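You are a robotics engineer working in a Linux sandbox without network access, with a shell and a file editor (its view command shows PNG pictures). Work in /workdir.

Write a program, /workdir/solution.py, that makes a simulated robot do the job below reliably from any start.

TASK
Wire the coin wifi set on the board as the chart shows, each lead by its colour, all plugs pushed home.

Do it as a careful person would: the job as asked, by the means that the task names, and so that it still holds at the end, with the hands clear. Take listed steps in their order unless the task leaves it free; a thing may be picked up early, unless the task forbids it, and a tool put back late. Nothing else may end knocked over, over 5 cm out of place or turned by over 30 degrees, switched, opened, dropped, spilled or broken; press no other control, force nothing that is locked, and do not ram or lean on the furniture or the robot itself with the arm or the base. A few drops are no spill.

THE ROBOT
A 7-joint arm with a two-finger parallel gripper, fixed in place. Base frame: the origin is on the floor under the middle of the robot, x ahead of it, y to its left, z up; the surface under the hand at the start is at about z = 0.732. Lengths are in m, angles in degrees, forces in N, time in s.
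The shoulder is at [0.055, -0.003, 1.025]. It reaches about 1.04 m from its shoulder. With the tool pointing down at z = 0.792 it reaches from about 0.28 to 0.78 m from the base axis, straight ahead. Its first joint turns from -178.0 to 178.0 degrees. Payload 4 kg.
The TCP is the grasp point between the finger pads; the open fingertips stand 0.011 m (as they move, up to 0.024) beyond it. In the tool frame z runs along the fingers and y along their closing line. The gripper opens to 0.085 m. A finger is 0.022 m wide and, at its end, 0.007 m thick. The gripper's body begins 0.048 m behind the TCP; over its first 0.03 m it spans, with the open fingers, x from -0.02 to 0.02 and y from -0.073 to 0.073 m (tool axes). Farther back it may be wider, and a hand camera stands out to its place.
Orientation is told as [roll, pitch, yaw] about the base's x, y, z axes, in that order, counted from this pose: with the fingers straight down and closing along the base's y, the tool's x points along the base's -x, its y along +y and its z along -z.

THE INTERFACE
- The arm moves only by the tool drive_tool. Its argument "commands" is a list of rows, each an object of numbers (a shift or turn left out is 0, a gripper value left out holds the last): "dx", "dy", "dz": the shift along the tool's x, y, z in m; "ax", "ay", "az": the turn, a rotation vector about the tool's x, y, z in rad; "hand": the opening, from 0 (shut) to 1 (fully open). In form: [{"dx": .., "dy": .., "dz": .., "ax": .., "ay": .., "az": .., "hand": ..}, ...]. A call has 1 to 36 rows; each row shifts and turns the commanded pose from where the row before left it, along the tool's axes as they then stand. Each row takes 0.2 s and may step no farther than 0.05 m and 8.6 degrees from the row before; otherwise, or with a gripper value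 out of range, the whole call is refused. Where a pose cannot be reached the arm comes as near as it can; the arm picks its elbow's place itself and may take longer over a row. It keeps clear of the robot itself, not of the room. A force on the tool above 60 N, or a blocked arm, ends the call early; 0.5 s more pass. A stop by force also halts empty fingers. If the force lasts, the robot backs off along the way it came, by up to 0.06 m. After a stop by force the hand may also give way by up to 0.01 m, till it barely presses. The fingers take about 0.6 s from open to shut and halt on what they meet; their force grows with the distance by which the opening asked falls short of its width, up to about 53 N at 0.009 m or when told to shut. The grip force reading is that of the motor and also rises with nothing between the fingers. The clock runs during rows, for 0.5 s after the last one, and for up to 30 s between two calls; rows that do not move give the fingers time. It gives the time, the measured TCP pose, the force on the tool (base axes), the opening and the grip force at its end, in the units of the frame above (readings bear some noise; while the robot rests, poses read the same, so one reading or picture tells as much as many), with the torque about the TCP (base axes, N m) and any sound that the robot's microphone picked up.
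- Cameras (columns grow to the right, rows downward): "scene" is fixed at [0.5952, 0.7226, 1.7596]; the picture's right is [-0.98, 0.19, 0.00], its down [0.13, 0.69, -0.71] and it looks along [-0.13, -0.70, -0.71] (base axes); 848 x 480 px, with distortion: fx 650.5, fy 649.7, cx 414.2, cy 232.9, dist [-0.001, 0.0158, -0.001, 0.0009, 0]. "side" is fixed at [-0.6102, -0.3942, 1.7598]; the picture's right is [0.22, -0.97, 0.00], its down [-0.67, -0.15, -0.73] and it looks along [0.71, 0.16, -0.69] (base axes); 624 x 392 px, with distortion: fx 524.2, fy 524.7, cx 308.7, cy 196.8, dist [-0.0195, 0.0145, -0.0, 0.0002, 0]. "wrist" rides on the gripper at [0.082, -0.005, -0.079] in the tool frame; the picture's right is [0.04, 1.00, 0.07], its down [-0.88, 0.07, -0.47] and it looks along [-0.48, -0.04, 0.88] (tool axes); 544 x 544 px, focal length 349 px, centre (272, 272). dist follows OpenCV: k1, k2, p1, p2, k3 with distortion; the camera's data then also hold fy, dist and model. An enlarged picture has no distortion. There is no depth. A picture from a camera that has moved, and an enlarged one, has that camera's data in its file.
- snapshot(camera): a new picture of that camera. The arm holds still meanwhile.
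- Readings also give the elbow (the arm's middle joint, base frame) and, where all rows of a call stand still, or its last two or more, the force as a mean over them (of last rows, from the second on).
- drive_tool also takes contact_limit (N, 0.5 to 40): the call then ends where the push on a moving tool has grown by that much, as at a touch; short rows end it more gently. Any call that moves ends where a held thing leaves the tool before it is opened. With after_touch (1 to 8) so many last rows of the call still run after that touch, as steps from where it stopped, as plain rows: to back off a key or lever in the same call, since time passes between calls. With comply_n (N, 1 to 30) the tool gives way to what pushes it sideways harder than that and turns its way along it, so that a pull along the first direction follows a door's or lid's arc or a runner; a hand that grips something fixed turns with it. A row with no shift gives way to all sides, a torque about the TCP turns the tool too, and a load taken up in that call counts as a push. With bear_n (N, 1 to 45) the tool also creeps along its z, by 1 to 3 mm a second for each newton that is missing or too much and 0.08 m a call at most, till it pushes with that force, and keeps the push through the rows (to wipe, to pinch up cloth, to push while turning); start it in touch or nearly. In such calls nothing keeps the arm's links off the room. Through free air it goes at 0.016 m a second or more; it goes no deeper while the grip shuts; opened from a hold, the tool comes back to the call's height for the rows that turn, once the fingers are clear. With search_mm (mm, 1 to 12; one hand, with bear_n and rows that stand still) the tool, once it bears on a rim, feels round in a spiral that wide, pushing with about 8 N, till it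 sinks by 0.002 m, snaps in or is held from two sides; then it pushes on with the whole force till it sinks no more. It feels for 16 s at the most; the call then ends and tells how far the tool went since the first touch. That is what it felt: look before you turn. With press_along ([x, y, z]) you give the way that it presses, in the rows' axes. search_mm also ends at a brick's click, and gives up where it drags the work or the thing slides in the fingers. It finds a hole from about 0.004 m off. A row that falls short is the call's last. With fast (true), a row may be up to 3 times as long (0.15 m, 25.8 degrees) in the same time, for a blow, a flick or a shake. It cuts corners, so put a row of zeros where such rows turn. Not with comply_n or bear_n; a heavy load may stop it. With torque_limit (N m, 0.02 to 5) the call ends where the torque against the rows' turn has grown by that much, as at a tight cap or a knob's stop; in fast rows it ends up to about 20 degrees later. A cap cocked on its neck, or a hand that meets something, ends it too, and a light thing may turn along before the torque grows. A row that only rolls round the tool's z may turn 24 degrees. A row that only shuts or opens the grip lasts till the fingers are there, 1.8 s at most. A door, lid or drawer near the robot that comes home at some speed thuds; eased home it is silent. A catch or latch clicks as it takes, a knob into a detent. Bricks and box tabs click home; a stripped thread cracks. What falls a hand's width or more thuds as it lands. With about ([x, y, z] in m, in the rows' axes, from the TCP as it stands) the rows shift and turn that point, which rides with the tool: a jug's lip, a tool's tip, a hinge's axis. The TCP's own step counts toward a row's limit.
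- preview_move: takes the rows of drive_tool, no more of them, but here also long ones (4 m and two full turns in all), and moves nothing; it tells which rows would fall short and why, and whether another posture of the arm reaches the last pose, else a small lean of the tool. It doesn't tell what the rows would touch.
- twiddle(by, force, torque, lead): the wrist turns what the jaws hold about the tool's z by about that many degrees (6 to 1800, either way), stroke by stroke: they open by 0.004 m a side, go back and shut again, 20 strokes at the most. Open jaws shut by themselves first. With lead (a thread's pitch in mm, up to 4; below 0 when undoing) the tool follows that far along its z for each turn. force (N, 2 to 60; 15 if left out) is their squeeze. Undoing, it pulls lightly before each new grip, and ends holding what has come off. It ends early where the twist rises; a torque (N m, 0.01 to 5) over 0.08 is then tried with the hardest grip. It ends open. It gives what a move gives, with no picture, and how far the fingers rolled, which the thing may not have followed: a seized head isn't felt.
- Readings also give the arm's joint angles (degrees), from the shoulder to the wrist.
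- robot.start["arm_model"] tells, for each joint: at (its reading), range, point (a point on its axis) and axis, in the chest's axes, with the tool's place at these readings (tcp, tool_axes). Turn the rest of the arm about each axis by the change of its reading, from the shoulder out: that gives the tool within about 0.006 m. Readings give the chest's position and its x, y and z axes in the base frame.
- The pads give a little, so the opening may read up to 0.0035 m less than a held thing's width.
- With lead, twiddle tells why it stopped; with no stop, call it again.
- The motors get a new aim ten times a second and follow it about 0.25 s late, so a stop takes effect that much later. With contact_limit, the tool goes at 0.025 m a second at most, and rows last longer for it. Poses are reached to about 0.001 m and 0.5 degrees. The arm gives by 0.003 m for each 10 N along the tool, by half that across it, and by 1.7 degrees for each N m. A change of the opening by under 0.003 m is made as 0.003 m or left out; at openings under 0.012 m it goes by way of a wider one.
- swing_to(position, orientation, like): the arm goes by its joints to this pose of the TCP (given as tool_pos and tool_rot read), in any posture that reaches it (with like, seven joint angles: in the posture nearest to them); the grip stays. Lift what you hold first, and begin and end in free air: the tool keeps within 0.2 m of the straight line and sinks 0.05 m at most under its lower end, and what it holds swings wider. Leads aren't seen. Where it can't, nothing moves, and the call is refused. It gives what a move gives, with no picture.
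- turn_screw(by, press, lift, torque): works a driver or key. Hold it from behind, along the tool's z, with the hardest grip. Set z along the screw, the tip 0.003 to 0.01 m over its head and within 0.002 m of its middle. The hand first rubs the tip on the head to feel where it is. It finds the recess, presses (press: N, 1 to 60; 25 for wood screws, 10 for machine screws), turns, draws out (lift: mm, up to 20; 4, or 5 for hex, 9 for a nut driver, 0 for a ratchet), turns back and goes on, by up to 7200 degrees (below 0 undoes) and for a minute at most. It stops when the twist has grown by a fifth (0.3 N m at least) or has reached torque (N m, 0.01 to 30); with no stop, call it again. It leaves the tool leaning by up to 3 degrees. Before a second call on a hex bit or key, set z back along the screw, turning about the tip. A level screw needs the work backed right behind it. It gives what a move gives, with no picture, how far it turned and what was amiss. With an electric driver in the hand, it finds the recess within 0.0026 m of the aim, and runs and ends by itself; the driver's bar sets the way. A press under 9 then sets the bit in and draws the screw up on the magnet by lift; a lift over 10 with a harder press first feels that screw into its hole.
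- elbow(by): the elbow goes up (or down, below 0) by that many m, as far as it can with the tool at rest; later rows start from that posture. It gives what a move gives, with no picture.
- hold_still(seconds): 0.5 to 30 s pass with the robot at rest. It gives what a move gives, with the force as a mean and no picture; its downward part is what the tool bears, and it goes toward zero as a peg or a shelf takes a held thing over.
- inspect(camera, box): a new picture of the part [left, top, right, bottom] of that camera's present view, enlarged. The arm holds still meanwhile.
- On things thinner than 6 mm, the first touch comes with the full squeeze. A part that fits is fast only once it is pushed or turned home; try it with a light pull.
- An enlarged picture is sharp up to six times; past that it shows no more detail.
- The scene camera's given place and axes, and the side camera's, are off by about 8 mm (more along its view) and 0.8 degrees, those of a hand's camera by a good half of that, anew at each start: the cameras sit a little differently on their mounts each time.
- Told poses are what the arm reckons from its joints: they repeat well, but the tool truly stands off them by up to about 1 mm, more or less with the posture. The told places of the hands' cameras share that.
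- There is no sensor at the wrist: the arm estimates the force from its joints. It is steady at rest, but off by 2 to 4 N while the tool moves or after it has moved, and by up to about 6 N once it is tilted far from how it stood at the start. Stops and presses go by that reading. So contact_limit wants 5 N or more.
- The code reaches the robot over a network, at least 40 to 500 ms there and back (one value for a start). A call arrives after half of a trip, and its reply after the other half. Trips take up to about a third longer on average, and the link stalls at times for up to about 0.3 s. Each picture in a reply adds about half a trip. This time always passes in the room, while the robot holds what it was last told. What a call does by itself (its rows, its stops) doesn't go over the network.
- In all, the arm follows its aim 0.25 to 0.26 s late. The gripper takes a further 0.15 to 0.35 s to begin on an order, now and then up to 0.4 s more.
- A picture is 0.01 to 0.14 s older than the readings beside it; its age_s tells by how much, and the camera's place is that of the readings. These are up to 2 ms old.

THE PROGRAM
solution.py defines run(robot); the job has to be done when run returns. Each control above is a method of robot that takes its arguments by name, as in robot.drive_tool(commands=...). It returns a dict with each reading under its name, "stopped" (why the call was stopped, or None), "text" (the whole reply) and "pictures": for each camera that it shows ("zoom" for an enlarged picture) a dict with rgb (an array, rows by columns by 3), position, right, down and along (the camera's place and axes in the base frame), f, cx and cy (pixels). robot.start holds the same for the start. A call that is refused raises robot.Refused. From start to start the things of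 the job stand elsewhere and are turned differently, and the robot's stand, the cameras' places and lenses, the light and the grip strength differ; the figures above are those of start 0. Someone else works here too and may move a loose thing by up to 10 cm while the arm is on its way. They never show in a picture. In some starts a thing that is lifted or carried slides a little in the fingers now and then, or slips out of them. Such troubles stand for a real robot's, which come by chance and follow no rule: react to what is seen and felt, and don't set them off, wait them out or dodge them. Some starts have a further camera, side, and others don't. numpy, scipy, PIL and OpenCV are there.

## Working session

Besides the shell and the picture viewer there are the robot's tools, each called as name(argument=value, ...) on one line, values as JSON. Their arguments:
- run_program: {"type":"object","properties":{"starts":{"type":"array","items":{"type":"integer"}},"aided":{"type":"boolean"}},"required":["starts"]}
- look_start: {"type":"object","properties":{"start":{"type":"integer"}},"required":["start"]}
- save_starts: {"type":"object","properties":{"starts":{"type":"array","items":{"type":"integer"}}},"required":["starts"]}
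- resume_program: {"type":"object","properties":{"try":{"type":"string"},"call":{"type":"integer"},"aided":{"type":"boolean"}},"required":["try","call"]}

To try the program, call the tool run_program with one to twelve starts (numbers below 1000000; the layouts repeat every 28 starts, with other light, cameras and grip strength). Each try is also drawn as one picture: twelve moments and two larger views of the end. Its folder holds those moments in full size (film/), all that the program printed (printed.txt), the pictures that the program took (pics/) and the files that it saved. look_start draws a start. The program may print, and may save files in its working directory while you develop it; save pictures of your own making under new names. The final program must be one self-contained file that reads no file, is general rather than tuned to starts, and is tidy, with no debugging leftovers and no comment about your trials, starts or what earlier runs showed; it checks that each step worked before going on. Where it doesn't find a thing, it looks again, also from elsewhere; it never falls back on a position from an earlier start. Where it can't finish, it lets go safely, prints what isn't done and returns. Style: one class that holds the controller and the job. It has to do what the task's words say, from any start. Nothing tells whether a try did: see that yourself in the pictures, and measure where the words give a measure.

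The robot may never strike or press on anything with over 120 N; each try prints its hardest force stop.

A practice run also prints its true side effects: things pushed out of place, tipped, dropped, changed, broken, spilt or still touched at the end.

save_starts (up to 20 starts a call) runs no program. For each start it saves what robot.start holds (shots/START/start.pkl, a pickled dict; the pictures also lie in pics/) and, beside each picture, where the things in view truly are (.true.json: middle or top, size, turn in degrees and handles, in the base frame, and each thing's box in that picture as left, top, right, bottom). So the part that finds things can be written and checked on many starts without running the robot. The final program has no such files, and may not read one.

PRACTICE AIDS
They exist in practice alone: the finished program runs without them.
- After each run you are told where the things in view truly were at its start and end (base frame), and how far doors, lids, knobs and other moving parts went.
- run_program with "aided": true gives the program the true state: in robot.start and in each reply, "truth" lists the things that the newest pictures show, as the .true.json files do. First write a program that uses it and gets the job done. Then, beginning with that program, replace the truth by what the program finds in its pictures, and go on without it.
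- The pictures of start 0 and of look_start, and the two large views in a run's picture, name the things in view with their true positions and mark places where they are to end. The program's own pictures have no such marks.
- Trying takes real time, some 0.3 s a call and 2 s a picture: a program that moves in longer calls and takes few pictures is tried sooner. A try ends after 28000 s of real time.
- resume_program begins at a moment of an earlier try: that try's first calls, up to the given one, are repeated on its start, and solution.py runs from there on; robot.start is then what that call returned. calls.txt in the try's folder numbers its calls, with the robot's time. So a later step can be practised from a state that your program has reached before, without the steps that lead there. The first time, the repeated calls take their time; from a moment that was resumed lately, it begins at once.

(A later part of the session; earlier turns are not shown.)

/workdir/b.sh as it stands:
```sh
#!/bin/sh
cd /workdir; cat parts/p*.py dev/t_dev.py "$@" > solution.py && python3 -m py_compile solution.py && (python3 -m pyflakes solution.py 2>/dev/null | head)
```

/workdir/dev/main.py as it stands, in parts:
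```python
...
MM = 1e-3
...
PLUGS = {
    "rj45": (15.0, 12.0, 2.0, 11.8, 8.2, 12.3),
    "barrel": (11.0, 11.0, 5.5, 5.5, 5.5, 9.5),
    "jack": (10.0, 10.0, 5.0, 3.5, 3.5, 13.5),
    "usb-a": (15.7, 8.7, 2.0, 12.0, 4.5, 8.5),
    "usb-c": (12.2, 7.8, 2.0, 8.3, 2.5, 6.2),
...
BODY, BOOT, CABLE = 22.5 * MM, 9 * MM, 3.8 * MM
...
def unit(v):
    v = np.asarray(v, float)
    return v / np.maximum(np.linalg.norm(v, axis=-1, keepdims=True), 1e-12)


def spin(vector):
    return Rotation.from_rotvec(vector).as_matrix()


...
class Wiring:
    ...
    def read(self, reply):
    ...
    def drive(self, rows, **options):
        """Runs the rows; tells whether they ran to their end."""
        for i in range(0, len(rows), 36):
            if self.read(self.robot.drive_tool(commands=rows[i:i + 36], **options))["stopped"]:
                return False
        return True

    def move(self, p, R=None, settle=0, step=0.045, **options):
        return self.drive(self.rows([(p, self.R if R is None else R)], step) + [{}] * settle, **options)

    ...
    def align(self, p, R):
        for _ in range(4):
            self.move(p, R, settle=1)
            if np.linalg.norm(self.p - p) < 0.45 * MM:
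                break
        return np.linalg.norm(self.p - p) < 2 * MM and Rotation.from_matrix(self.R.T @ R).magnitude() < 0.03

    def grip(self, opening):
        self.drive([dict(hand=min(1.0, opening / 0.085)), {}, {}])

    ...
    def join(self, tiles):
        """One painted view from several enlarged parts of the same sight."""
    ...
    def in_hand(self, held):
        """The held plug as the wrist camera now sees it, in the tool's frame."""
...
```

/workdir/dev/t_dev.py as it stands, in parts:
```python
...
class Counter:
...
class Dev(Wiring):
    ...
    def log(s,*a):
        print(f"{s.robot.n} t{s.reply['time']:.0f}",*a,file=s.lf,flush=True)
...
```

run_program(starts=[0,1,4,5,12,15,17,20], aided=true)

```text
start 0: the program ran to its end; ended at 2331 s after 1398 calls; force stops 0; side effects: none; picture: runs/010_start0/film.png
truly, at the start (base frame, m): blue lead middle [0.397, -0.276, 0.735]; blue plug middle [0.537, -0.098, 0.742], turned -39.0 degrees; blue plug middle [0.254, -0.453, 0.738], turned 144.0 degrees; red lead middle [0.546, -0.087, 0.735]; red plug middle [0.635, 0.01, 0.738], turned -42.0 degrees; red plug middle [0.458, -0.184, 0.738], turned 138.0 degrees; yellow lead middle [0.318, -0.443, 0.736]; yellow plug middle [0.33, -0.278, 0.739], turned 24.0 degrees; yellow plug middle [0.254, -0.607, 0.738], turned 159.0 degrees; orange lead middle [0.436, -0.097, 0.735]; orange plug middle [0.552, 0.038, 0.738], turned -29.0 degrees; orange plug middle [0.366, -0.248, 0.738], turned -178.0 degrees; white lead middle [0.172, -0.357, 0.735]; white plug middle [0.282, -0.297, 0.737], turned -88.0 degrees; white plug middle [0.102, -0.462, 0.736], turned 155.0 degrees; green lead middle [0.427, 0.016, 0.735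]
truly, at the end (base frame, m): blue lead middle [0.654, -0.166, 0.856]; blue plug middle [0.69, -0.026, 0.783], turned 59.0 degrees; blue plug middle [0.535, -0.251, 0.781], turned 57.0 degrees; red lead middle [0.67, -0.109, 0.845]; red plug middle [0.623, -0.139, 0.795], turned 104.0 degrees; red plug middle [0.656, -0.08, 0.785], turned 66.0 degrees; yellow lead middle [0.407, -0.495, 0.861]; yellow plug middle [0.435, -0.407, 0.781], turned 56.0 degrees; yellow plug middle [0.329, -0.569, 0.787], turned 58.0 degrees; orange lead middle [0.566, -0.324, 0.856]; orange plug middle [0.578, -0.208, 0.795], turned 42.0 degrees; orange plug middle [0.487, -0.415, 0.783], turned 97.0 degrees; white lead middle [0.607, -0.238, 0.846]; white plug middle [0.601, -0.173, 0.795], turned 56.0 degrees; white plug middle [0.569, -0.287, 0.785], turned 55.0 degrees; green lead middle [0.491, -0.357, 0.809]
seated 14

start 1: the program ran to its end; ended at 2816 s after 2324 calls; force stops 0; side effects: wifi purple lead a is still touched; picture: runs/010_start1/film.png
truly, at the start (base frame, m): blue lead middle [0.312, -0.315, 0.735]; blue plug middle [0.46, -0.172, 0.738], turned 113.0 degrees; blue plug middle [0.322, -0.499, 0.734], turned -150.0 degrees; red lead middle [0.509, -0.137, 0.731]; red plug middle [0.592, -0.039, 0.733], turned -62.0 degrees; red plug middle [0.456, -0.256, 0.734], turned 162.0 degrees; yellow lead middle [0.296, -0.474, 0.732]; yellow plug middle [0.419, -0.348, 0.734], turned -37.0 degrees; yellow plug middle [0.168, -0.596, 0.734], turned 135.0 degrees; orange lead middle [0.465, -0.139, 0.731]; orange plug middle [0.498, 0.024, 0.734], turned 18.0 degrees; orange plug middle [0.346, -0.273, 0.733], turned 122.0 degrees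; white lead middle [0.206, -0.563, 0.731]; white plug middle [0.234, -0.434, 0.732], turned -13.0 degrees; white plug middle [0.177, -0.69, 0.732], turned 167.0 degrees; green lead middle [0.474, -0.211, 0.732]
truly, at the end (base frame, m): blue lead middle [0.316, -0.306, 0.731]; blue plug middle [0.44, -0.128, 0.735], turned 78.0 degrees; blue plug middle [0.317, -0.505, 0.734], turned -151.0 degrees; red lead middle [0.636, -0.194, 0.825]; red plug middle [0.591, -0.226, 0.791], turned -161.0 degrees; red plug middle [0.624, -0.168, 0.782], turned 103.0 degrees; yellow lead middle [0.298, -0.485, 0.731]; yellow plug middle [0.418, -0.354, 0.734], turned -45.0 degrees; yellow plug middle [0.187, -0.625, 0.734], turned 142.0 degrees; orange lead middle [0.523, -0.409, 0.859]; orange plug middle [0.544, -0.295, 0.791], turned 36.0 degrees; orange plug middle [0.452, -0.501, 0.78], turned 70.0 degrees; white lead middle [0.569, -0.322, 0.846]; white plug middle [0.568, -0.26, 0.792], turned 56.0 degrees; white plug middle [0.535, -0.374, 0.781], turned 55.0 degrees; green lead middle [0.481, -0.415, 0.819]
line 276, in picture
    reply = self.robot.inspect(camera="wrist", box=[u - half, v - half, u + half, v + half])
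  File "solution.py", line 1367, in f
    if time.time()-s.t0>WALL: raise KeyboardInterrupt('wall')
                              ^^^^^^^^^^^^^^^^^^^^^^^^^^^^^^^
KeyboardInterrupt: wall

seated 9

start 4: the program ran to its end; ended at 1890 s after 1255 calls; force stops 0; side effects: none; picture: runs/010_start4/film.png
truly, at the start (base frame, m): blue lead middle [0.31, -0.526, 0.731]; blue plug middle [0.483, -0.404, 0.734], turned -21.0 degrees; blue plug middle [0.148, -0.669, 0.734], turned 141.0 degrees; red lead middle [0.452, -0.32, 0.733]; red plug middle [0.577, -0.285, 0.734], turned -78.0 degrees; red plug middle [0.336, -0.372, 0.733], turned 108.0 degrees; yellow lead middle [0.237, -0.547, 0.732]; yellow plug middle [0.406, -0.502, 0.734], turned -74.0 degrees; yellow plug middle [0.087, -0.634, 0.734], turned 124.0 degrees; orange lead middle [0.443, -0.353, 0.731]; orange plug middle [0.581, -0.23, 0.733], turned -48.0 degrees; orange plug middle [0.305, -0.476, 0.733], turned 132.0 degrees; white lead middle [0.12, -0.569, 0.731]; white plug middle [0.225, -0.495, 0.732], turned -49.0 degrees; white plug middle [0.008, -0.632, 0.732], turned 120.0 degrees; green lead middle [0.454, -0.269, 0.731]
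truly, at the end (base frame, m): blue lead middle [0.579, -0.513, 0.842]; blue plug middle [0.659, -0.387, 0.777], turned 40.0 degrees; blue plug middle [0.441, -0.553, 0.775], turned 40.0 degrees; red lead middle [0.617, -0.457, 0.832]; red plug middle [0.559, -0.474, 0.788], turned 102.0 degrees; red plug middle [0.613, -0.425, 0.779], turned 50.0 degrees; yellow lead middle [0.249, -0.744, 0.85]; yellow plug middle [0.148, -0.79, 0.781], turned 38.0 degrees; yellow plug middle [0.299, -0.668, 0.775], turned 39.0 degrees; orange lead middle [0.456, -0.622, 0.835]; orange plug middle [0.344, -0.691, 0.777], turned 111.0 degrees; orange plug middle [0.499, -0.523, 0.788], turned 60.0 degrees; white lead middle [0.52, -0.561, 0.83]; white plug middle [0.529, -0.498, 0.788], turned 38.0 degrees; white plug middle [0.461, -0.596, 0.778], turned 40.0 degrees; green lead middle [0.394, -0.62, 0.834]
seated 14

start 5: the program ran to its end; ended at 2174 s after 1271 calls; force stops 0; side effects: none; picture: runs/010_start5/film.png
truly, at the start (base frame, m): blue lead middle [0.368, -0.463, 0.74]; blue plug middle [0.504, -0.285, 0.742], turned -29.0 degrees; blue plug middle [0.208, -0.624, 0.74], turned 132.0 degrees; red lead middle [0.51, -0.344, 0.74]; red plug middle [0.617, -0.328, 0.74], turned -41.0 degrees; red plug middle [0.387, -0.369, 0.74], turned 107.0 degrees; yellow lead middle [0.152, -0.622, 0.739]; yellow plug middle [0.256, -0.478, 0.74], turned -34.0 degrees; yellow plug middle [0.046, -0.764, 0.74], turned 141.0 degrees; orange lead middle [0.426, -0.318, 0.737]; orange plug middle [0.598, -0.256, 0.74], turned -76.0 degrees; orange plug middle [0.27, -0.409, 0.74], turned 123.0 degrees; white lead middle [0.102, -0.612, 0.737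]; white plug middle [0.206, -0.537, 0.739], turned -44.0 degrees; white plug middle [-0.019, -0.656, 0.738], turned 105.0 degrees; green lead middle [0.452, -0.262, 0.738]
truly, at the end (base frame, m): blue lead middle [0.593, -0.479, 0.853]; blue plug middle [0.454, -0.515, 0.783], turned 38.0 degrees; blue plug middle [0.676, -0.356, 0.785], turned 38.0 degrees; red lead middle [0.632, -0.422, 0.824]; red plug middle [0.627, -0.394, 0.787], turned -176.0 degrees; red plug middle [0.574, -0.439, 0.797], turned 50.0 degrees; yellow lead middle [0.257, -0.697, 0.857]; yellow plug middle [0.152, -0.744, 0.789], turned 37.0 degrees; yellow plug middle [0.307, -0.628, 0.783], turned 37.0 degrees; orange lead middle [0.456, -0.586, 0.847]; orange plug middle [0.353, -0.653, 0.785], turned -154.0 degrees; orange plug middle [0.51, -0.489, 0.796], turned 57.0 degrees; white lead middle [0.528, -0.532, 0.839]; white plug middle [0.543, -0.464, 0.797], turned 38.0 degrees; white plug middle [0.472, -0.561, 0.787], turned 38.0 degrees; green lead middle [0.407, -0.592, 0.826]
seated 14

start 12: the program ran to its end; ended at 2549 s after 2048 calls; force stops 0; side effects: wifi yellow lead b is still touched; picture: runs/010_start12/film.png
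truly, at the start (base frame, m): blue lead middle [0.497, -0.043, 0.731]; blue plug middle [0.563, 0.164, 0.734], turned -28.0 degrees; blue plug middle [0.44, -0.259, 0.734], turned 170.0 degrees; red lead middle [0.478, 0.028, 0.731]; red plug middle [0.46, 0.154, 0.733], turned -18.0 degrees; red plug middle [0.515, -0.098, 0.733], turned -167.0 degrees; yellow lead middle [0.394, -0.309, 0.73]; yellow plug middle [0.424, -0.137, 0.734], turned -3.0 degrees; yellow plug middle [0.358, -0.482, 0.734], turned 173.0 degrees; orange lead middle [0.389, 0.018, 0.73]; orange plug middle [0.433, 0.197, 0.733], turned -7.0 degrees; orange plug middle [0.344, -0.162, 0.733], turned 170.0 degrees; white lead middle [0.391, -0.378, 0.732]; white plug middle [0.373, -0.249, 0.733], turned -3.0 degrees; white plug middle [0.41, -0.506, 0.732], turned -174.0 degrees; green lead middle [0.385, 0.107, 0.731]
truly, at the end (base frame, m): blue lead middle [0.496, -0.044, 0.731]; blue plug middle [0.564, 0.163, 0.734], turned -28.0 degrees; blue plug middle [0.437, -0.261, 0.734], turned 166.0 degrees; red lead middle [0.655, 0.078, 0.834]; red plug middle [0.628, 0.108, 0.78], turned 56.0 degrees; red plug middle [0.616, 0.042, 0.791], turned 174.0 degrees; yellow lead middle [0.528, -0.365, 0.857]; yellow plug middle [0.523, -0.273, 0.777], turned 76.0 degrees; yellow plug middle [0.474, -0.46, 0.791], turned 76.0 degrees; orange lead middle [0.598, -0.17, 0.803]; orange plug middle [0.576, -0.264, 0.779], turned 139.0 degrees; orange plug middle [0.595, -0.038, 0.79], turned 40.0 degrees; white lead middle [0.636, -0.056, 0.834]; white plug middle [0.605, 0.002, 0.791], turned 77.0 degrees; white plug middle [0.611, -0.117, 0.78], turned 76.0 degrees; green lead middle [0.574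, -0.175, 0.816]
ows[i:i + 36], **options))["stopped"]:
                 ~~~~~~~~~~~~~~~~~~~~~^^^^^^^^^^^^^^^^^^^^^^^^^^^^^^^^^^^^
  File "solution.py", line 1367, in f
    if time.time()-s.t0>WALL: raise KeyboardInterrupt('wall')
                              ^^^^^^^^^^^^^^^^^^^^^^^^^^^^^^^
KeyboardInterrupt: wall

seated 11

start 15: the program ran to its end; ended at 3224 s after 1843 calls; force stops 0; side effects: wifi blue lead b is still touched; picture: runs/010_start15/film.png
truly, at the start (base frame, m): blue lead middle [0.47, -0.252, 0.729]; blue plug middle [0.57, -0.064, 0.731], turned -13.0 degrees; blue plug middle [0.296, -0.382, 0.731], turned 114.0 degrees; red lead middle [0.628, -0.077, 0.728]; red plug middle [0.672, 0.032, 0.73], turned 20.0 degrees; red plug middle [0.56, -0.187, 0.73], turned 152.0 degrees; yellow lead middle [0.435, -0.244, 0.73]; yellow plug middle [0.459, -0.076, 0.732], turned 0.0 degrees; yellow plug middle [0.354, -0.399, 0.731], turned 145.0 degrees; orange lead middle [0.532, -0.032, 0.729]; orange plug middle [0.618, 0.128, 0.731], turned -47.0 degrees; orange plug middle [0.411, -0.135, 0.73], turned 81.0 degrees; white lead middle [0.444, -0.337, 0.728]; white plug middle [0.534, -0.242, 0.729], turned -44.0 degrees; white plug middle [0.377, -0.445, 0.729], turned 158.0 degrees; green lead middle [0.561, 0.029, 0.728]
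truly, at the end (base frame, m): blue lead middle [0.627, -0.029, 0.834]; blue plug middle [0.527, -0.099, 0.733], turned -42.0 degrees; blue plug middle [0.558, -0.049, 0.939], turned 90.0 degrees; red lead middle [0.742, -0.074, 0.851]; red plug middle [0.742, -0.04, 0.778], turned 44.0 degrees; red plug middle [0.709, -0.099, 0.788], turned 76.0 degrees; yellow lead middle [0.495, -0.47, 0.847]; yellow plug middle [0.411, -0.528, 0.78], turned 58.0 degrees; yellow plug middle [0.518, -0.367, 0.775], turned 57.0 degrees; orange lead middle [0.64, -0.266, 0.816]; orange plug middle [0.571, -0.375, 0.776], turned -131.0 degrees; orange plug middle [0.663, -0.168, 0.788], turned 23.0 degrees; white lead middle [0.673, -0.184, 0.848]; white plug middle [0.686, -0.134, 0.789], turned -122.0 degrees; white plug middle [0.654, -0.246, 0.777], turned 60.0 degrees; green lead middle [0.592, -0.29, 0.837]
ows[i:i + 36], **options))["stopped"]:
                 ~~~~~~~~~~~~~~~~~~~~~^^^^^^^^^^^^^^^^^^^^^^^^^^^^^^^^^^^^
  File "solution.py", line 1367, in f
    if time.time()-s.t0>WALL: raise KeyboardInterrupt('wall')
                              ^^^^^^^^^^^^^^^^^^^^^^^^^^^^^^^
KeyboardInterrupt: wall

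seated 10

start 17: the program ran to its end; ended at 1570 s after 1053 calls; force stops 0; side effects: none; picture: runs/010_start17/film.png
truly, at the start (base frame, m): blue lead middle [0.509, -0.06, 0.738]; blue plug middle [0.49, 0.166, 0.741], turned 5.0 degrees; blue plug middle [0.526, -0.285, 0.741], turned -175.0 degrees; red lead middle [0.448, 0.127, 0.738]; red plug middle [0.416, 0.249, 0.74], turned 32.0 degrees; red plug middle [0.459, -0.003, 0.74], turned -177.0 degrees; yellow lead middle [0.41, -0.252, 0.738]; yellow plug middle [0.375, -0.079, 0.741], turned 12.0 degrees; yellow plug middle [0.43, -0.428, 0.741], turned 180.0 degrees; orange lead middle [0.357, 0.027, 0.738]; orange plug middle [0.417, 0.197, 0.74], turned -11.0 degrees; orange plug middle [0.338, -0.137, 0.74], turned -140.0 degrees; white lead middle [0.384, -0.315, 0.738]; white plug middle [0.369, -0.192, 0.739], turned 20.0 degrees; white plug middle [0.349, -0.436, 0.739], turned 156.0 degrees; green lead middle [0.366, 0.147, 0.738]
truly, at the end (base frame, m): blue lead middle [0.64, 0.085, 0.861]; blue plug middle [0.587, -0.042, 0.782], turned 89.0 degrees; blue plug middle [0.605, 0.231, 0.784], turned 90.0 degrees; red lead middle [0.63, 0.136, 0.851]; red plug middle [0.603, 0.17, 0.786], turned 76.0 degrees; red plug middle [0.605, 0.099, 0.795], turned 56.0 degrees; yellow lead middle [0.602, -0.312, 0.858]; yellow plug middle [0.572, -0.42, 0.788], turned 88.0 degrees; yellow plug middle [0.581, -0.225, 0.782], turned 88.0 degrees; orange lead middle [0.649, -0.09, 0.856]; orange plug middle [0.602, 0.02, 0.795], turned 60.0 degrees; orange plug middle [0.628, -0.206, 0.784], turned 127.0 degrees; white lead middle [0.64, 0.007, 0.847]; white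 plug middle [0.603, 0.06, 0.795], turned 89.0 degrees; white plug middle [0.632, -0.056, 0.785], turned 86.0 degrees; green lead middle [0.611, -0.123, 0.835]
seated 14

start 20: the program ran to its end; ended at 2746 s after 2012 calls; force stops 0; side effects: wifi orange lead b is still touched; picture: runs/010_start20/film.png
truly, at the start (base frame, m): blue lead middle [0.532, -0.358, 0.732]; blue plug middle [0.693, -0.204, 0.731], turned -47.0 degrees; blue plug middle [0.435, -0.536, 0.767], turned 178.0 degrees; red lead middle [0.553, -0.318, 0.728]; red plug middle [0.616, -0.203, 0.73], turned -30.0 degrees; red plug middle [0.493, -0.435, 0.73], turned 151.0 degrees; yellow lead middle [0.32, -0.528, 0.728]; yellow plug middle [0.433, -0.392, 0.731], turned -47.0 degrees; yellow plug middle [0.2, -0.658, 0.731], turned 128.0 degrees; orange lead middle [0.548, -0.272, 0.728]; orange plug middle [0.637, -0.118, 0.73], turned -36.0 degrees; orange plug middle [0.404, -0.361, 0.73], turned 85.0 degrees; white lead middle [0.312, -0.515, 0.729]; white plug middle [0.438, -0.479, 0.73], turned -76.0 degrees; white plug middle [0.192, -0.56, 0.729], turned 115.0 degrees; green lead middle [0.456, -0.156, 0.726]
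truly, at the end (base frame, m): blue lead middle [0.534, -0.358, 0.731]; blue plug middle [0.695, -0.203, 0.731], turned -47.0 degrees; blue plug middle [0.433, -0.537, 0.766], turned 162.0 degrees; red lead middle [0.554, -0.319, 0.728]; red plug middle [0.616, -0.204, 0.73], turned -29.0 degrees; red plug middle [0.493, -0.435, 0.73], turned 152.0 degrees; yellow lead middle [0.32, -0.529, 0.728]; yellow plug middle [0.434, -0.392, 0.731], turned -43.0 degrees; yellow plug middle [0.2, -0.658, 0.731], turned 128.0 degrees; orange lead middle [0.43, -0.44, 0.815]; orange plug middle [0.424, -0.379, 0.731], turned -66.0 degrees; orange plug middle [0.448, -0.39, 0.907], turned -67.0 degrees; white lead middle [0.551, -0.446, 0.799]; white plug middle [0.61, -0.41, 0.786], turned 43.0 degrees; white plug middle [0.451, -0.439, 0.736], turned 76.0 degrees; green lead middle [0.457, -0.152, 0.724]
ows[i:i + 36], **options))["stopped"]:
                 ~~~~~~~~~~~~~~~~~~~~~^^^^^^^^^^^^^^^^^^^^^^^^^^^^^^^^^^^^
  File "solution.py", line 1367, in f
    if time.time()-s.t0>WALL: raise KeyboardInterrupt('wall')
                              ^^^^^^^^^^^^^^^^^^^^^^^^^^^^^^^
KeyboardInterrupt: wall

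seated 1
```

```bash
cd /workdir; mkdir -p old/v2 && cp parts/* dev/t_dev.py old/v2/; cat > sm <<'E'
#!/usr/bin/env python3
import sys,glob,re
AB={'did not lie':'awk','not to be seen':'unseen','has moved':'moved','not properly':'grip','under the fingers':'under','slipped':'slip','did not go in':'noin','caught on':'caught','out of reach':'reach',"can't be turned":'turn','stopped on':'stop'}
for r in sorted(glob.glob('/workdir/runs/'+sys.argv[1]+'_*')):
    o=[];k=0
    for l in open(r+'/log.txt'):
        w=l.split()
        if len(w)<3: continue
        if w[2]=='press': k+=1
        if w[2]=='SEATED': o.append(w[3][:2].upper()+(str(k) if k>1 else '')); k=0
        elif w[2]=='SETBACK': o.append(f"{w[3][:2]}:{next((v for a,v in AB.items() if a in l),l[-30:].strip())}@{w[0]}"); k=0
        elif w[2] in('TUG','HOOKED','STOP','REFUSED','DEBUG'): o.append(f'{w[2].lower()}@{w[0]}')
        elif w[2]=='heard' and 'pop' in l: o.append(f'POP@{w[0]}')
        elif w[2]=='CHECK': o.append('check'+re.search(r'lost (set\(\)|{.*?})',l).group(1).replace('set()',''))
        elif w[2]=='END': o.append(' '.join(w[:8]))
    print(r.split('_')[-1][5:]+':',' '.join(o))
E
chmod +x sm; ./sm 010
```

```text
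0: WH6 WH2 OR OR RE RE GR gr:awk@555 gr:awk@591 gr:awk@636 gr:awk@669 gr:awk@702 gr:awk@738 gr:awk@773 tug@813 tug@815 gr:caught@822 PU pu:grip@933 PU YE2 YE BL bl:awk@1232 BL GR2 check 1398 t2330 END 14 wall 2326 cpu 97
1: WH wh:awk@166 WH2 OR or:awk@338 OR re:noin@615 re:noin@848 RE re:noin@1101 re:noin@1310 re:noin@1528 RE GR gr:grip@1686 gr:turn@1715 GR PU pu:noin@2063 pu:noin@2286 2325 t2816 END 9 wall 3307 cpu 79
12: wh:noin@142 WH WH stop@325 tug@327 tug@329 or:noin@332 or:noin@537 OR or:noin@817 or:noin@1039 or:noin@1262 or:noin@1485 OR RE RE GR GR PU pu:awk@1876 PU YE 2049 t2550 END 11 wall 3300 cpu 79
15: wh:awk@109 wh:awk@171 wh:grip@227 wh:grip@278 wh:grip@333 WH2 wh:awk@439 WH2 OR OR8 RE RE GR gr:turn@943 gr:grip@981 GR stop@1102 tug@1107 pu:noin@1112 stop@1190 pu:noin@1198 stop@1287 tug@1290 tug@1292 pu:noin@1295 tug@1346 tug@1348 pu:caught@1354 tug@1395 tug@1397 pu:caught@1403 tug@1462 tug@1464 pu:caught@1470 tug@1528 tug@1530 pu:caught@1536 tug@1608 tug@1610 pu:caught@1616 YE tug@1730 tug@1732 ye:caught@1738 YE 1844 t3224 END 10 wall 3304 cpu 130
17: WH WH6 OR OR RE RE GR GR PU PU2 YE YE BL bl:awk@910 bl:awk@955 BL check 1053 t1570 END 14 wall 1619 cpu 70
20: wh:awk@130 wh:grip@168 wh:grip@219 wh:grip@259 wh:grip@317 wh:awk@371 WH wh:grip@481 wh:grip@519 or:noin@766 or:noin@1019 or:noin@1255 or:noin@1513 or:noin@1749 2013 t2746 END 1 wall 3301 cpu 87
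4: wh:noin@273 WH WH5 OR OR RE RE GR GR pu:awk@847 PU PU YE YE BL BL check 1255 t1889 END 14 wall 2050 cpu 66
5: WH4 WH2 OR3 OR re:awk@426 re:under@480 re:awk@543 RE RE3 GR GR2 PU PU YE YE BL bl:awk@1172 BL check 1271 t2172 END 14 wall 2167 cpu 83
```

```bash
cd /workdir && ./lg 010_start1 400 900 230 | grep -v survey | head -42; echo; ./lg 010_start12 70 340 230 | grep -v survey
```

```text
401 heard drive_tool snap
402 press -3.7:0 0.6:2 1.8:6 2.7:11 3.9:14 5.0:19 5.6:22 6.3:26 6.5:32 11.2:31 [0.5 2.2 -16.7]
407 SEATED orange
429 measure red barrel [-341.2 -119.2 5.9] yaw 151 pitch -0 roll 9 fit 0.87 TRUE err [1.5 0.5 -0.9] yaw 0.2 tilt -0.2 (90)
430 plan router 12V 32 cost 0.46 slant 55 clutter 0.0 open 20 room -1.0 rolls [-149.4 -43.1] swerve -25 n 40 cam B yz 0.15
440 pre 0.78 [0.9 -0.3 0 ]
446 grip w 10.8 gap 11.1 dp [0.5 0.1 2.5] [1.5 0.6 0.8]
451 hand 0.67 w 10.8 [0.3 -0.1 0.8] [-0 -0.1 -0 ] TRUE err [-0.3 -0.8 0.7] yaw 85.0 tilt -0.8 (1) [17 51 12 112 98 42 -160.] [2.5 1.1 0.4]
466 press -2.9:0 0.5:3 1.5:8 2.9:14 3.8:18 4.5:22 5.2:26 6.0:31 6.6:36 7.5:39 9.1:39 10.2:40 10.2:42 [1.9 3.4 -14.3]
483 press -3.5:0 0.8:2 4.3:1 5.7:6 5.8:13 5.8:19 5.9:25 10.3:24 10.3:31 10.4:38 10.3:41 [1.5 2.2 -14.7]
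500 press -2.9:0 1.0:1 5.4:1 5.4:8 5.5:14 5.7:18 6.1:22 7.3:26 8.4:29 10.3:33 10.2:39 10.2:42 [3.5 7.3 -14.2]
514 press -2.8:0 0.5:2 5.4:2 9.6:2 10.6:7 10.6:13 10.6:22 10.6:26 10.4:33 10.4:40 [-0.7 -0.1 -13.9]
529 press -2.7:0 0.4:-0 5.2:-0 8.8:0 10.7:4 10.8:11 10.8:18 10.6:25 10.6:32 10.6:39 10.5:41 [0.3 -0.4 -13.9]
543 press -2.7:0 0.5:2 5.1:3 7.5:1 10.6:5 10.5:12 10.5:19 10.5:26 10.4:33 10.3:40 10.4:42 [-0.1 -0.8 -13.9]
557 press -3.2:0 0.8:1 4.9:-0 8.9:0 10.4:3 10.4:10 10.4:17 10.4:24 10.3:31 10.3:38 10.2:41 [-0.6 0.3 -14.2]
574 press -3.4:0 1.3:1 4.8:1 9.7:1 10.6:5 10.6:11 10.6:18 10.6:24 10.5:32 10.5:38 10.4:42 [-0.4 -0.3 -14.6]
589 press -3.3:0 1.2:1 5.8:-0 9.2:0 10.6:4 10.5:12 10.5:18 10.5:25 10.5:32 10.4:39 10.4:42 [-0.2 -0.4 -14.5]
605 press -3.0:0 1.0:2 5.2:2 9.3:3 10.9:6 10.9:13 10.8:20 10.8:26 10.8:33 10.7:40 [-0.6 -0.7 -14.4]
615 SETBACK red the plug did not go in
655 measure red barrel [-359.6 -129.5 6.4] yaw 173 pitch 0 roll 1 fit 0.81 TRUE err [1.3 0.5 -0.4] yaw -0.0 tilt 0.2 (90)
656 plan router 12V 32 cost 0.37 slant 60 clutter 0.0 open 20 room 1.4 rolls [-127.4 -17.4] swerve 0 n 40 cam B yz 0.02
664 pre 0.92 [-0 -0 -0.]
671 grip w 10.8 gap 11.1 dp [0.1 -0.1 0.3] [3.3 -2.9 -0.5]
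676 hand 0.57 w 10.8 [0.1 0 0.1] [-0 0.1 -0 ] TRUE err [0.6 -0.8 -0.1] yaw 117.8 tilt 0.1 (0) [34 65 50 131 -4 -46 -54.] [2.2 -0.1 0.5]
691 press -3.5:0 1.0:1 2.0:6 2.8:11 4.5:14 5.0:19 5.8:24 6.6:27 7.2:32 10.9:34 12.2:38 12.1:41 [0.7 3.6 -16.8]
708 press -3.3:0 1.1:2 5.6:2 6.9:5 7.7:10 9.5:15 10.3:20 10.8:25 12.1:29 12.1:34 12.2:42 [-0.4 0.4 -16.4]
722 press -2.9:0 1.5:0 5.5:1 6.6:7 7.7:11 9.0:12 10.3:18 10.9:23 11.9:28 12.3:34 12.1:40 [0.4 2.4 -16.1]
739 press -3.3:0 0.5:0 5.1:1 6.8:5 7.8:9 8.9:14 10.7:18 11.0:25 12.1:30 12.1:36 12.2:41 [1.9 1 -16.5]
756 press -4.0:0 1.1:3 5.0:3 7.1:6 8.4:10 9.6:13 10.6:19 11.2:25 11.8:31 12.1:37 12.1:41 [-0.5 0.2 -17.1]
773 press -3.2:0 1.2:1 4.7:2 7.6:4 8.8:10 9.2:14 10.6:19 11.3:24 12.0:28 12.1:35 12.1:40 [0.1 1 -16.4]
791 press -3.4:0 1.3:1 4.9:1 7.5:5 8.1:12 8.1:18 8.1:25 8.0:32 8.1:37 8.4:40 9.2:40 9.3:40 [0.2 0.1 -13.8]
807 press -3.2:0 1.2:2 4.4:3 8.6:3 8.6:9 8.6:16 8.6:23 8.6:31 8.8:37 9.8:37 12.2:36 12.2:40 12.2:41 [-0.1 2.9 -16.5]
821 press -3.2:0 1.0:-1 5.4:-0 8.7:-1 12.4:0 12.3:7 12.3:15 12.3:22 12.2:29 12.2:36 12.2:41 [-0.2 -0.5 -16.3]
838 press -2.4:0 2.0:2 6.0:2 9.9:0 12.3:3 12.3:8 12.2:16 12.2:23 12.2:30 12.1:37 12.1:41 [-0.5 -0.3 -15.5]
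848 SETBACK red the plug did not go in
871 measure red barrel [-143.9 -258.3 6 ] yaw -22 pitch -1 roll -0 fit 0.91 TRUE err [-0.2 -0.2 -0.7] yaw 0.1 tilt -0.6 (90)
872 plan router 12V 23 cost 0.13 slant 50 clutter 0.0 open 20 room 1.5 rolls [55.3 -17.3] swerve 0 n 53 cam B yz -0.00
881 pre 0.89 [0.5 0.1 0 ]
888 grip w 10.8 gap 11.1 dp [-0.2 0.2 0.1] [1.8 -1.8 3.6]
894 hand 0.58 w 10.8 [0.2 -0.1 0.7] [0 -0.3 0 ] TRUE err [0.4 -1.3 0.1] yaw -16.1 tilt -0.9 (1) [35 62 59 127 23 -35 -74.] [1.5 -0.8 1 ]

86 measure white usb-a [156.8 -183.3 5.7] yaw -169 pitch -2 roll -4 fit 0.66 TRUE err [0.5 -0 -0.3] yaw -0.1 tilt 1.4 (87)
87 plan supply 5V 9 cost 2.03 slant 50 clutter 1.8 open 25 room 1.4 rolls [-51.5 -14.7] swerve 0 n 48 cam B yz -0.07
96 pre 0.81 [-0.5 -0.2 -0 ]
103 grip w 15.7 gap 15.7 dp [0.3 0.2 0.4] [0.5 -0.6 3.8]
108 hand 0.19 w 16.3 [-0 -0.1 -0.1] [-0 -0.2 0 ] TRUE err [-1.4 0.5 1.8] yaw 130.5 tilt -4.8 (5) [49 56 54 136 16 -43 -58.] [-1.6 1.5 2.7]
114 press -3.0:0 -1.9:6 -2.0:9 [0.3 -0.2 -1.3]
122 press -1.6:0 -0.7:3 -0.7:12 [-0.9 -0.9 -1.1]
129 press -0.8:0 0.3:5 0.3:14 [-0.1 -0.3 -1.4]
142 SETBACK white the plug did not go in
165 measure white usb-c [400.6 -196.1 4.2] yaw 19 pitch -0 roll 9 fit 0.65 TRUE err [-0.4 0.3 -0.9] yaw -0.3 tilt -0.4 (90)
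166 plan controller 5V 15 cost 1.54 slant 50 clutter 0.3 open 21 room -1.3 rolls [154.4 -2.1] swerve 0 n 54 cam B yz 0.16
174 pre 0.57 [0 -0 0.]
181 grip w 12.8 gap 12.2 dp [-0.1 -0.2 1.9] [1 0.1 1.8]
187 hand 0.41 w 12.8 [0.1 0.3 0.4] [-0 -0.6 0 ] TRUE err [0.6 0.8 0.3] yaw -8.8 tilt 0.0 (1) [28 59 55 135 -151 58 125.] [0.1 -1.5 1.8]
198 heard drive_tool snap
199 press -3.1:0 -0.0:1 0.6:8 1.0:13 2.4:15 2.7:21 3.2:25 7.8:24 [0.6 2.9 -12 ]
204 SEATED white
226 measure white usb-a [-156.5 -94.8 18 ] yaw -78 pitch -51 roll 5 fit 0.65 TRUE err [-0.1 -0.8 0.1] yaw 7.7 tilt 1.4 (38)
227 plan supply 5V 35 cost 0.05 slant 45 clutter 0.0 open 25 room 17.7 rolls [-11.4 -14.6] swerve 0 n 18 cam B yz 0.08
233 pre 0.77 [-0 0.1 -0 ]
239 grip w 16.0 gap 15.7 dp [-1.1 -0.2 -0.3] [0.5 -1.1 3.4]
242 hand 0.53 w 16.0 [-0 -0 -0.3] [-0 -0.6 0 ] TRUE err [-1.4 -0.3 0.5] yaw -19.2 tilt -0.1 (1) [34 42 33 132 1 -30 -32.] [1 0.5 0.5]
248 heard drive_tool snap
249 press -2.9:0 -0.2:4 0.6:9 2.2:11 3.5:18 6.9:19 [0.2 -0.5 -10.3]
254 SEATED white
284 measure orange barrel [-290 -231.7 5.5] yaw -173 pitch 0 roll 4 fit 0.73 TRUE err [0.4 0.1 -0.5] yaw 0.3 tilt 0.2 (90)
285 plan supply 12VB 34 cost 0.36 slant 55 clutter 0.0 open 20 room -0.1 rolls [-124.1 -36.1] swerve -25 n 49 cam B yz 0.07
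295 pre 0.85 [0.7 0.3 0 ]
301 grip w 10.9 gap 11.0 dp [-1.2 0.4 1.1] [-1.2 -0.6 0.4]
307 hand 0.62 w 10.9 [0.1 -0.1 0.2] [-0 -0.1 -0 ] TRUE err [0.4 -0 0.3] yaw -50.3 tilt -0.6 (1) [14 48 -12 125 113 59 -168.] [-0.3 -0.7 1.4]
319 press -3.0:0 0.3:2 1.7:7 2.9:11 4.1:17 5.2:19 5.4:26 6.1:33 9.0:33 11.4:38 11.3:40 [1.6 2.9 -15.4]
325 STOP drive_tool  2: the arm was blocked [15.0, 49.0, -10.1, 125.4, 114.2, 58.0, -169.8]
327 TUG [-109.5 -38 85 ] [2.6 1.9 -6.4]  2: the force on the tool changed by as much as was asked; the commanded pos
329 TUG [-109.8 -38.4 85.2] [0.6 -0.5 -5.1]  2: the force on the tool changed by as much as was asked; the commanded pos
332 SETBACK orange the plug did not go in
```

```bash
cd /workdir && cat > dev/o_press.py <<'E'
import sys,glob,re
for r in sorted(glob.glob('/workdir/runs/'+sys.argv[1])):
    cur=None;out=[]
    for l in open(r+'/log.txt'):
        w=l.split()
        if len(w)<3: continue
        if w[2]=='plan': so=w[3][:3]+w[4]
        if w[2]=='hand':
            m=re.search(r'TRUE err \[(.*?)\]',l); cur=[f"{w[0]} {so} f{w[3]} e[{' '.join(m.group(1).split()) if m else ''}]"]; sn=False
        if w[2]=='heard' and 'snap' in l: sn=True
        if w[2]=='press':
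            d=re.findall(r'(-?[\d.]+):(-?\d+)',l); m=re.search(r'\[(.*?)\]',l).group(1).split()
            cur.append(f"{d[-1][0]}:{d[-1][1]}"+(f"({m[0]},{m[1]})" if float(d[-1][0])>3 else '')+('*' if sn else ''))
        if w[2] in('SEATED','SETBACK') and cur:
            if len(sys.argv)>2 or len(cur)>2 or not sn: out.append(' '.join(cur[:9 if sn else 4]))
            cur=None
    print(r.split('/')[-1]); print('  '+'\n  '.join(out))
E
python3 dev/o_press.py '010*'
```

```text
010_start0
  109 sup5V f0.57 e[-1.2 -0.8 -0.5] 1.3:24 -1.2:10 -0.1:10 2.8:34 0.2:13 8.8:17(-0.5,0.)*
  203 con5V f0.39 e[0.3 -0.4 -0.7] 3.1:35(0.1,-0.2) 3.1:35(0.4,-1.6)
  1042 injOUT f0.63 e[0.2 1.6 -1.] 9.5:42(1.,-0.7) 12.6:16(0.8,-1.2)*
  1337 injDATA f0.53 e[] -0.3:10 11.8:12(-0.5,0.)*
010_start1
  205 con5V f0.24 e[0.4 -0.5 -1.4] 0.2:12 6.5:19(0.5,0.7)*
  451 rou12V f0.67 e[-0.3 -0.8 0.7] 10.2:42(1.9,3.4) 10.3:41(1.5,2.2) 10.2:42(3.5,7.3)
  676 rou12V f0.57 e[0.6 -0.8 -0.1] 12.1:41(0.7,3.6) 12.2:42(-0.4,0.4) 12.1:40(0.4,2.4)
  949 sup12VA f0.65 e[-0.5 -1.1 -0.1] 0.2:12 -0.2:9 5.7:41(0.6,6.4)
  1142 sup12VA f0.61 e[0.1 -1.4 0.1] 10.2:40(0.1,5.7) 10.1:42(0.,2.7) 10.1:41(0.6,7.2)
  1350 sup12VA f0.63 e[1.4 -0.6 0.4] 7.5:40(0.1,4.7) 7.8:40(1.,5.) 8.7:41(-0.7,5.1)
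  1879 coiPULSE f0.58 e[] 15.5:42(0.5,2.9) 16.0:41(0.8,0.9) 15.5:41(-0.1,12.4)
  2101 coiPULSE f0.58 e[] 14.5:42(0.7,2.9) 14.9:43(1.2,0.7) 14.7:42(0.5,2.5)
010_start12
  108 sup5V f0.19 e[-1.4 0.5 1.8] -2.0:9 -0.7:12 0.3:14
  307 sup12VB f0.62 e[0.4 -0. 0.3] 11.3:40(1.6,2.9)
  392 sup12VB f0.37 e[-11.8 0.7 5.9] 1.3:20 -3.2:9 8.0:40(1.7,0.7)
  643 inj12V f0.58 e[0.2 -0.2 -0.8] 11.3:41(-1.3,6.1) 11.6:41(0.4,1.3) 11.1:43(-0.3,8.2)
  867 inj12V f0.61 e[-0.5 -0.4 0.] 9.8:41(-0.2,7.1) 9.5:42(-0.3,10.5) 10.1:42(0.5,0.2)
  1087 inj12V f0.61 e[-0.5 -0.6 -0.7] 11.7:40(0.3,4.7) 11.8:40(0.1,7.7) 11.6:42(-0.3,-0.7)
  1309 inj12V f0.65 e[0.1 -0.7 -0.6] 7.8:41(-0.1,5.4) 11.6:41(0.3,12.7) 11.9:41(0.4,-0.5)
010_start15
  375 sup5V f0.20 e[-0.8 -0. 0.6] 0.4:15 8.0:38(0.3,0.4)*
  482 con5V f0.38 e[0.8 0.9 -0.7] 0.2:12 6.2:16(0.7,0.6)*
  619 inj12V f0.70 e[0.3 -0.4 1.5] 6.8:41(0.,3.6) 1.4:23 2.6:32 1.5:22 7.6:41(-0.8,5.1) 2.0:28 1.9:28 11.4:32(0.5,3.5)*
  1082 conCOIN f0.48 e[] 9.9:41(0.5,2.2)
  1173 conCOIN f0.83 e[] 8.6:42(-0.2,1.8)
  1241 conCOIN f0.30 e[] 8.7:40(-0.4,0.8) 0.2:14 11.8:43(0.1,1.9)
010_start17
  159 con5V f0.38 e[-0.1 0.1 0.2] 2.5:31 2.5:30 -0.2:10 4.2:41(0.5,-0.8) 0.3:13 6.1:12(-0.1,0.2)*
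  672 coiPULSE f0.29 e[] -1.1:10 13.1:18(-1.1,-0.6)*
010_start20
  569 sup12VB f0.67 e[1. 0.4 -0.1] 12.0:41(0.1,3.6) 12.1:41(0.6,1.9) 12.0:41(0.2,2.1)
  825 sup12VB f0.69 e[0.8 0.8 0.4] 12.8:40(1.2,3.3) 12.7:41(-0.,4.5) 12.7:40(-0.4,1.)
  1062 sup12VB f0.67 e[0.9 0.5 0.1] 12.1:41(-1.7,4.) 12.1:40(-2.1,4.5) 12.0:42(-0.7,1.3)
  1316 sup12VB f0.57 e[0.3 0.6 0.7] 11.6:41(0.1,2.5) 11.6:41(0.9,4.3) 11.4:40(-0.4,1.8)
  1558 sup12VB f0.68 e[0.9 1.1 0.] 10.8:41(-0.1,3.9) 11.1:42(-0.4,4.6) 11.3:41(-0.1,1.7)
010_start4
  107 sup5V f0.19 e[1.2 0.8 1.1] 3.4:38(0.1,-1.5) 3.7:39(0.5,-2.5) 3.6:40(0.6,-0.5)
  370 sup5V f0.22 e[0. 0.5 0.4] 2.6:32 2.7:32 2.9:35 0.3:13 8.6:15(-0.1,0.1)*
010_start5
  107 sup5V f0.35 e[-0.7 -1.7 -0.3] -0.5:10 0.1:10 -0.4:8 9.3:25(1.3,2.2)*
  191 con5V f0.44 e[0.2 0.2 0.] -0.0:11 4.7:20(-0.8,2.8)*
  272 sup12VB f0.57 e[1.4 -0.8 -0.] 7.2:40(-2.5,3.5) 1.5:22 9.2:23(-0.6,1.8)*
  660 sup12VA f0.44 e[-0.4 0. -0.9] 0.6:15 -0.5:8 9.4:26(0.1,2.1)*
  791 injDATA f0.61 e[] -0.8:10 12.4:11(-0.1,-0.7)*
```

```bash
cd /workdir && cat > dev/t_res.py <<'E'

import glob, os
def restore(robot):
    """finds the dump of the resumed moment by the robot's time"""
    for run,n in MOMENTS:
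        ts=[l.split()[1] for l in open(f'/workdir/runs/{run}/log.txt') if l.split()[0]==str(n)]
        if ts and abs(float(ts[0][1:])-robot.start['time'])<3: break
    else: raise SystemExit('no moment')
    def last(tag):
        f=[f for f in sorted(glob.glob(f'/workdir/runs/{run}/*_{tag}.pkz')) if int(os.path.basename(f)[:4])<=n][-1]
        return pickle.loads(zlib.decompress(open(f,'rb').read()))
    d=Dev.__new__(Dev); d.__dict__.update(last('*')[0]); d.t0=time.time(); d.lf=open('log.txt','w'); d.robot=Counter(robot); d.robot.log=d.log
    d.reply=robot.start; d.read(d.robot.hold_still(seconds=0.5)); d.log('resumed',run,n)
    return d,last
E
cat > dev/x1.py <<'E'
MOMENTS=[('010_start12',307),('010_start20',569),('010_start1',451)]
def run(robot):
    s,last=restore(robot)
    o=last('plan')[1][3]; v,plug,held=last('hand')[1]
    mouth=s.sockets[o.socket]
    tip=held.middle+(BODY/2+PLUGS[held.kind][5]*MM)*s.scale*held.axes[:,0]
    R=spin(np.cross(o.R@held.axes[:,0],-Z))@o.R; ahead=unit(R[:,2]*[1,1,0]); A=np.stack([np.cross(ahead,Z),ahead,Z],1)
    def st(f0,p0): return f"{(mouth[2]-(s.p+s.R@tip)[2])*1000:.1f}{((s.p-p0)@A)[:2]*1000}F{((s.force-f0)@A).round()}"
    def ff(k):
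        p0=s.p; s.move(s.p-0.002*Z); f0=s.force; L=[]
        for _ in range(14):
            load=s.force[2]-f0[2]
            if 'snap' in s.sounds or load>38: break
            want=k*load/1900
            s.move(s.p-0.003*Z-ahead*(want-ff.done)); ff.done=want; L.append(st(f0,p0))
        print('ff',k,'snap' in s.sounds,' '.join(L).replace('  ',' ').replace('. ',' '))
    def bear(**kw):
        p0,f0=s.p,s.force; L=[]
        for _ in range(4):
            s.drive([{}]*4,press_along=(-s.R[2]).tolist(),**kw); L.append(st(f0,p0)+f"r{np.degrees(Rotation.from_matrix(R.T@s.R).magnitude()):.1f}")
            if 'snap' in s.sounds: break
        print('bear',kw,'snap' in s.sounds,' '.join(L).replace('  ',' ').replace('. ',' '))
    print('joints',s.joints,'outward',unit((mouth-s.shoulder)*[1,1,0])@A)
    for f in (lambda:ff(0.45),lambda:bear(bear_n=35,comply_n=2),lambda:ff(0.7),lambda:bear(bear_n=35),lambda:ff(0.25)):
        s.sounds=''; ff.done=0
        s.align(mouth+0.003*Z-R@tip,R); f0=s.force; f()
        for _ in range(4):
            if s.force[2]-f0[2]>5: s.move(s.p+(s.force[2]-f0[2])/2200*(Z+0.4*ahead))
        if 'snap' in s.sounds:
            s.grip(0.016); s.align(mouth-PLUGS[held.kind][5]*MM*s.scale*Z-R@tip,R); s.grip(0)
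        s.move(s.p+0.02*Z+0.002*ahead,step=0.003)
        s.align(mouth+0.008*Z-R@tip,R); s.in_hand(held)
    print(''.join(l[:150]+'\n' for l in open('log.txt') if ' hand ' in l))
E
./b.sh dev/t_res.py dev/x1.py
```

```text
(no output)
```

resume_program(try="010_start12", call=307, aided=true)

```text
start 12: the program crashed; ended at 467 s after 0 calls; force stops 0; side effects: wifi orange lead a is still touched; picture: runs/011_start12/film.png
truly, at the start (base frame, m): blue lead middle [0.497, -0.043, 0.731]; blue plug middle [0.563, 0.164, 0.734], turned -28.0 degrees; blue plug middle [0.44, -0.259, 0.734], turned 170.0 degrees; red lead middle [0.478, 0.028, 0.731]; red plug middle [0.46, 0.154, 0.733], turned -18.0 degrees; red plug middle [0.515, -0.098, 0.733], turned -167.0 degrees; yellow lead middle [0.394, -0.309, 0.73]; yellow plug middle [0.424, -0.137, 0.734], turned -3.0 degrees; yellow plug middle [0.358, -0.482, 0.734], turned 173.0 degrees; orange lead middle [0.389, 0.018, 0.73]; orange plug middle [0.433, 0.197, 0.733], turned -7.0 degrees; orange plug middle [0.344, -0.162, 0.733], turned 170.0 degrees; white lead middle [0.391, -0.378, 0.732]; white plug middle [0.373, -0.249, 0.733], turned -3.0 degrees; white plug middle [0.41, -0.506, 0.732], turned -174.0 degrees; green lead middle [0.385, 0.107, 0.731]
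truly, at the end (base frame, m): blue lead middle [0.498, -0.043, 0.731]; blue plug middle [0.563, 0.164, 0.734], turned -28.0 degrees; blue plug middle [0.438, -0.26, 0.734], turned 168.0 degrees; red lead middle [0.478, 0.028, 0.731]; red plug middle [0.46, 0.154, 0.733], turned -18.0 degrees; red plug middle [0.515, -0.098, 0.734], turned -167.0 degrees; yellow lead middle [0.394, -0.31, 0.73]; yellow plug middle [0.424, -0.136, 0.734], turned -3.0 degrees; yellow plug middle [0.358, -0.483, 0.734], turned 173.0 degrees; orange lead middle [0.544, -0.118, 0.804]; orange plug middle [0.596, -0.038, 0.808], turned 58.0 degrees; orange plug middle [0.396, -0.121, 0.736], turned 74.0 degrees; white lead middle [0.637, -0.055, 0.833]; white plug middle [0.605, 0.002, 0.791], turned 76.0 degrees; white plug middle [0.612, -0.116, 0.78], turned 77.0 degrees; green lead middle [0.385, 0.107, 0.731]
Traceback (most recent call last):
  File "solution.py", line 1478, in run
    s,last=restore(robot)
           ~~~~~~~^^^^^^^
  File "solution.py", line 1467, in restore
    ts=[l.split()[1] for l in open(f'/workdir/runs/{run}/log.txt') if l.split()[0]==str(n)]
                                                                      ~~~~~~~~~^^^
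IndexError: list index out of range
```

```bash
cd /workdir && sed -i 's/if l.split()\[0\]==str(n)/if l.split()[:1]==[str(n)]/' dev/t_res.py && ./b.sh dev/t_res.py dev/x1.py
```

```text
(no output)
```

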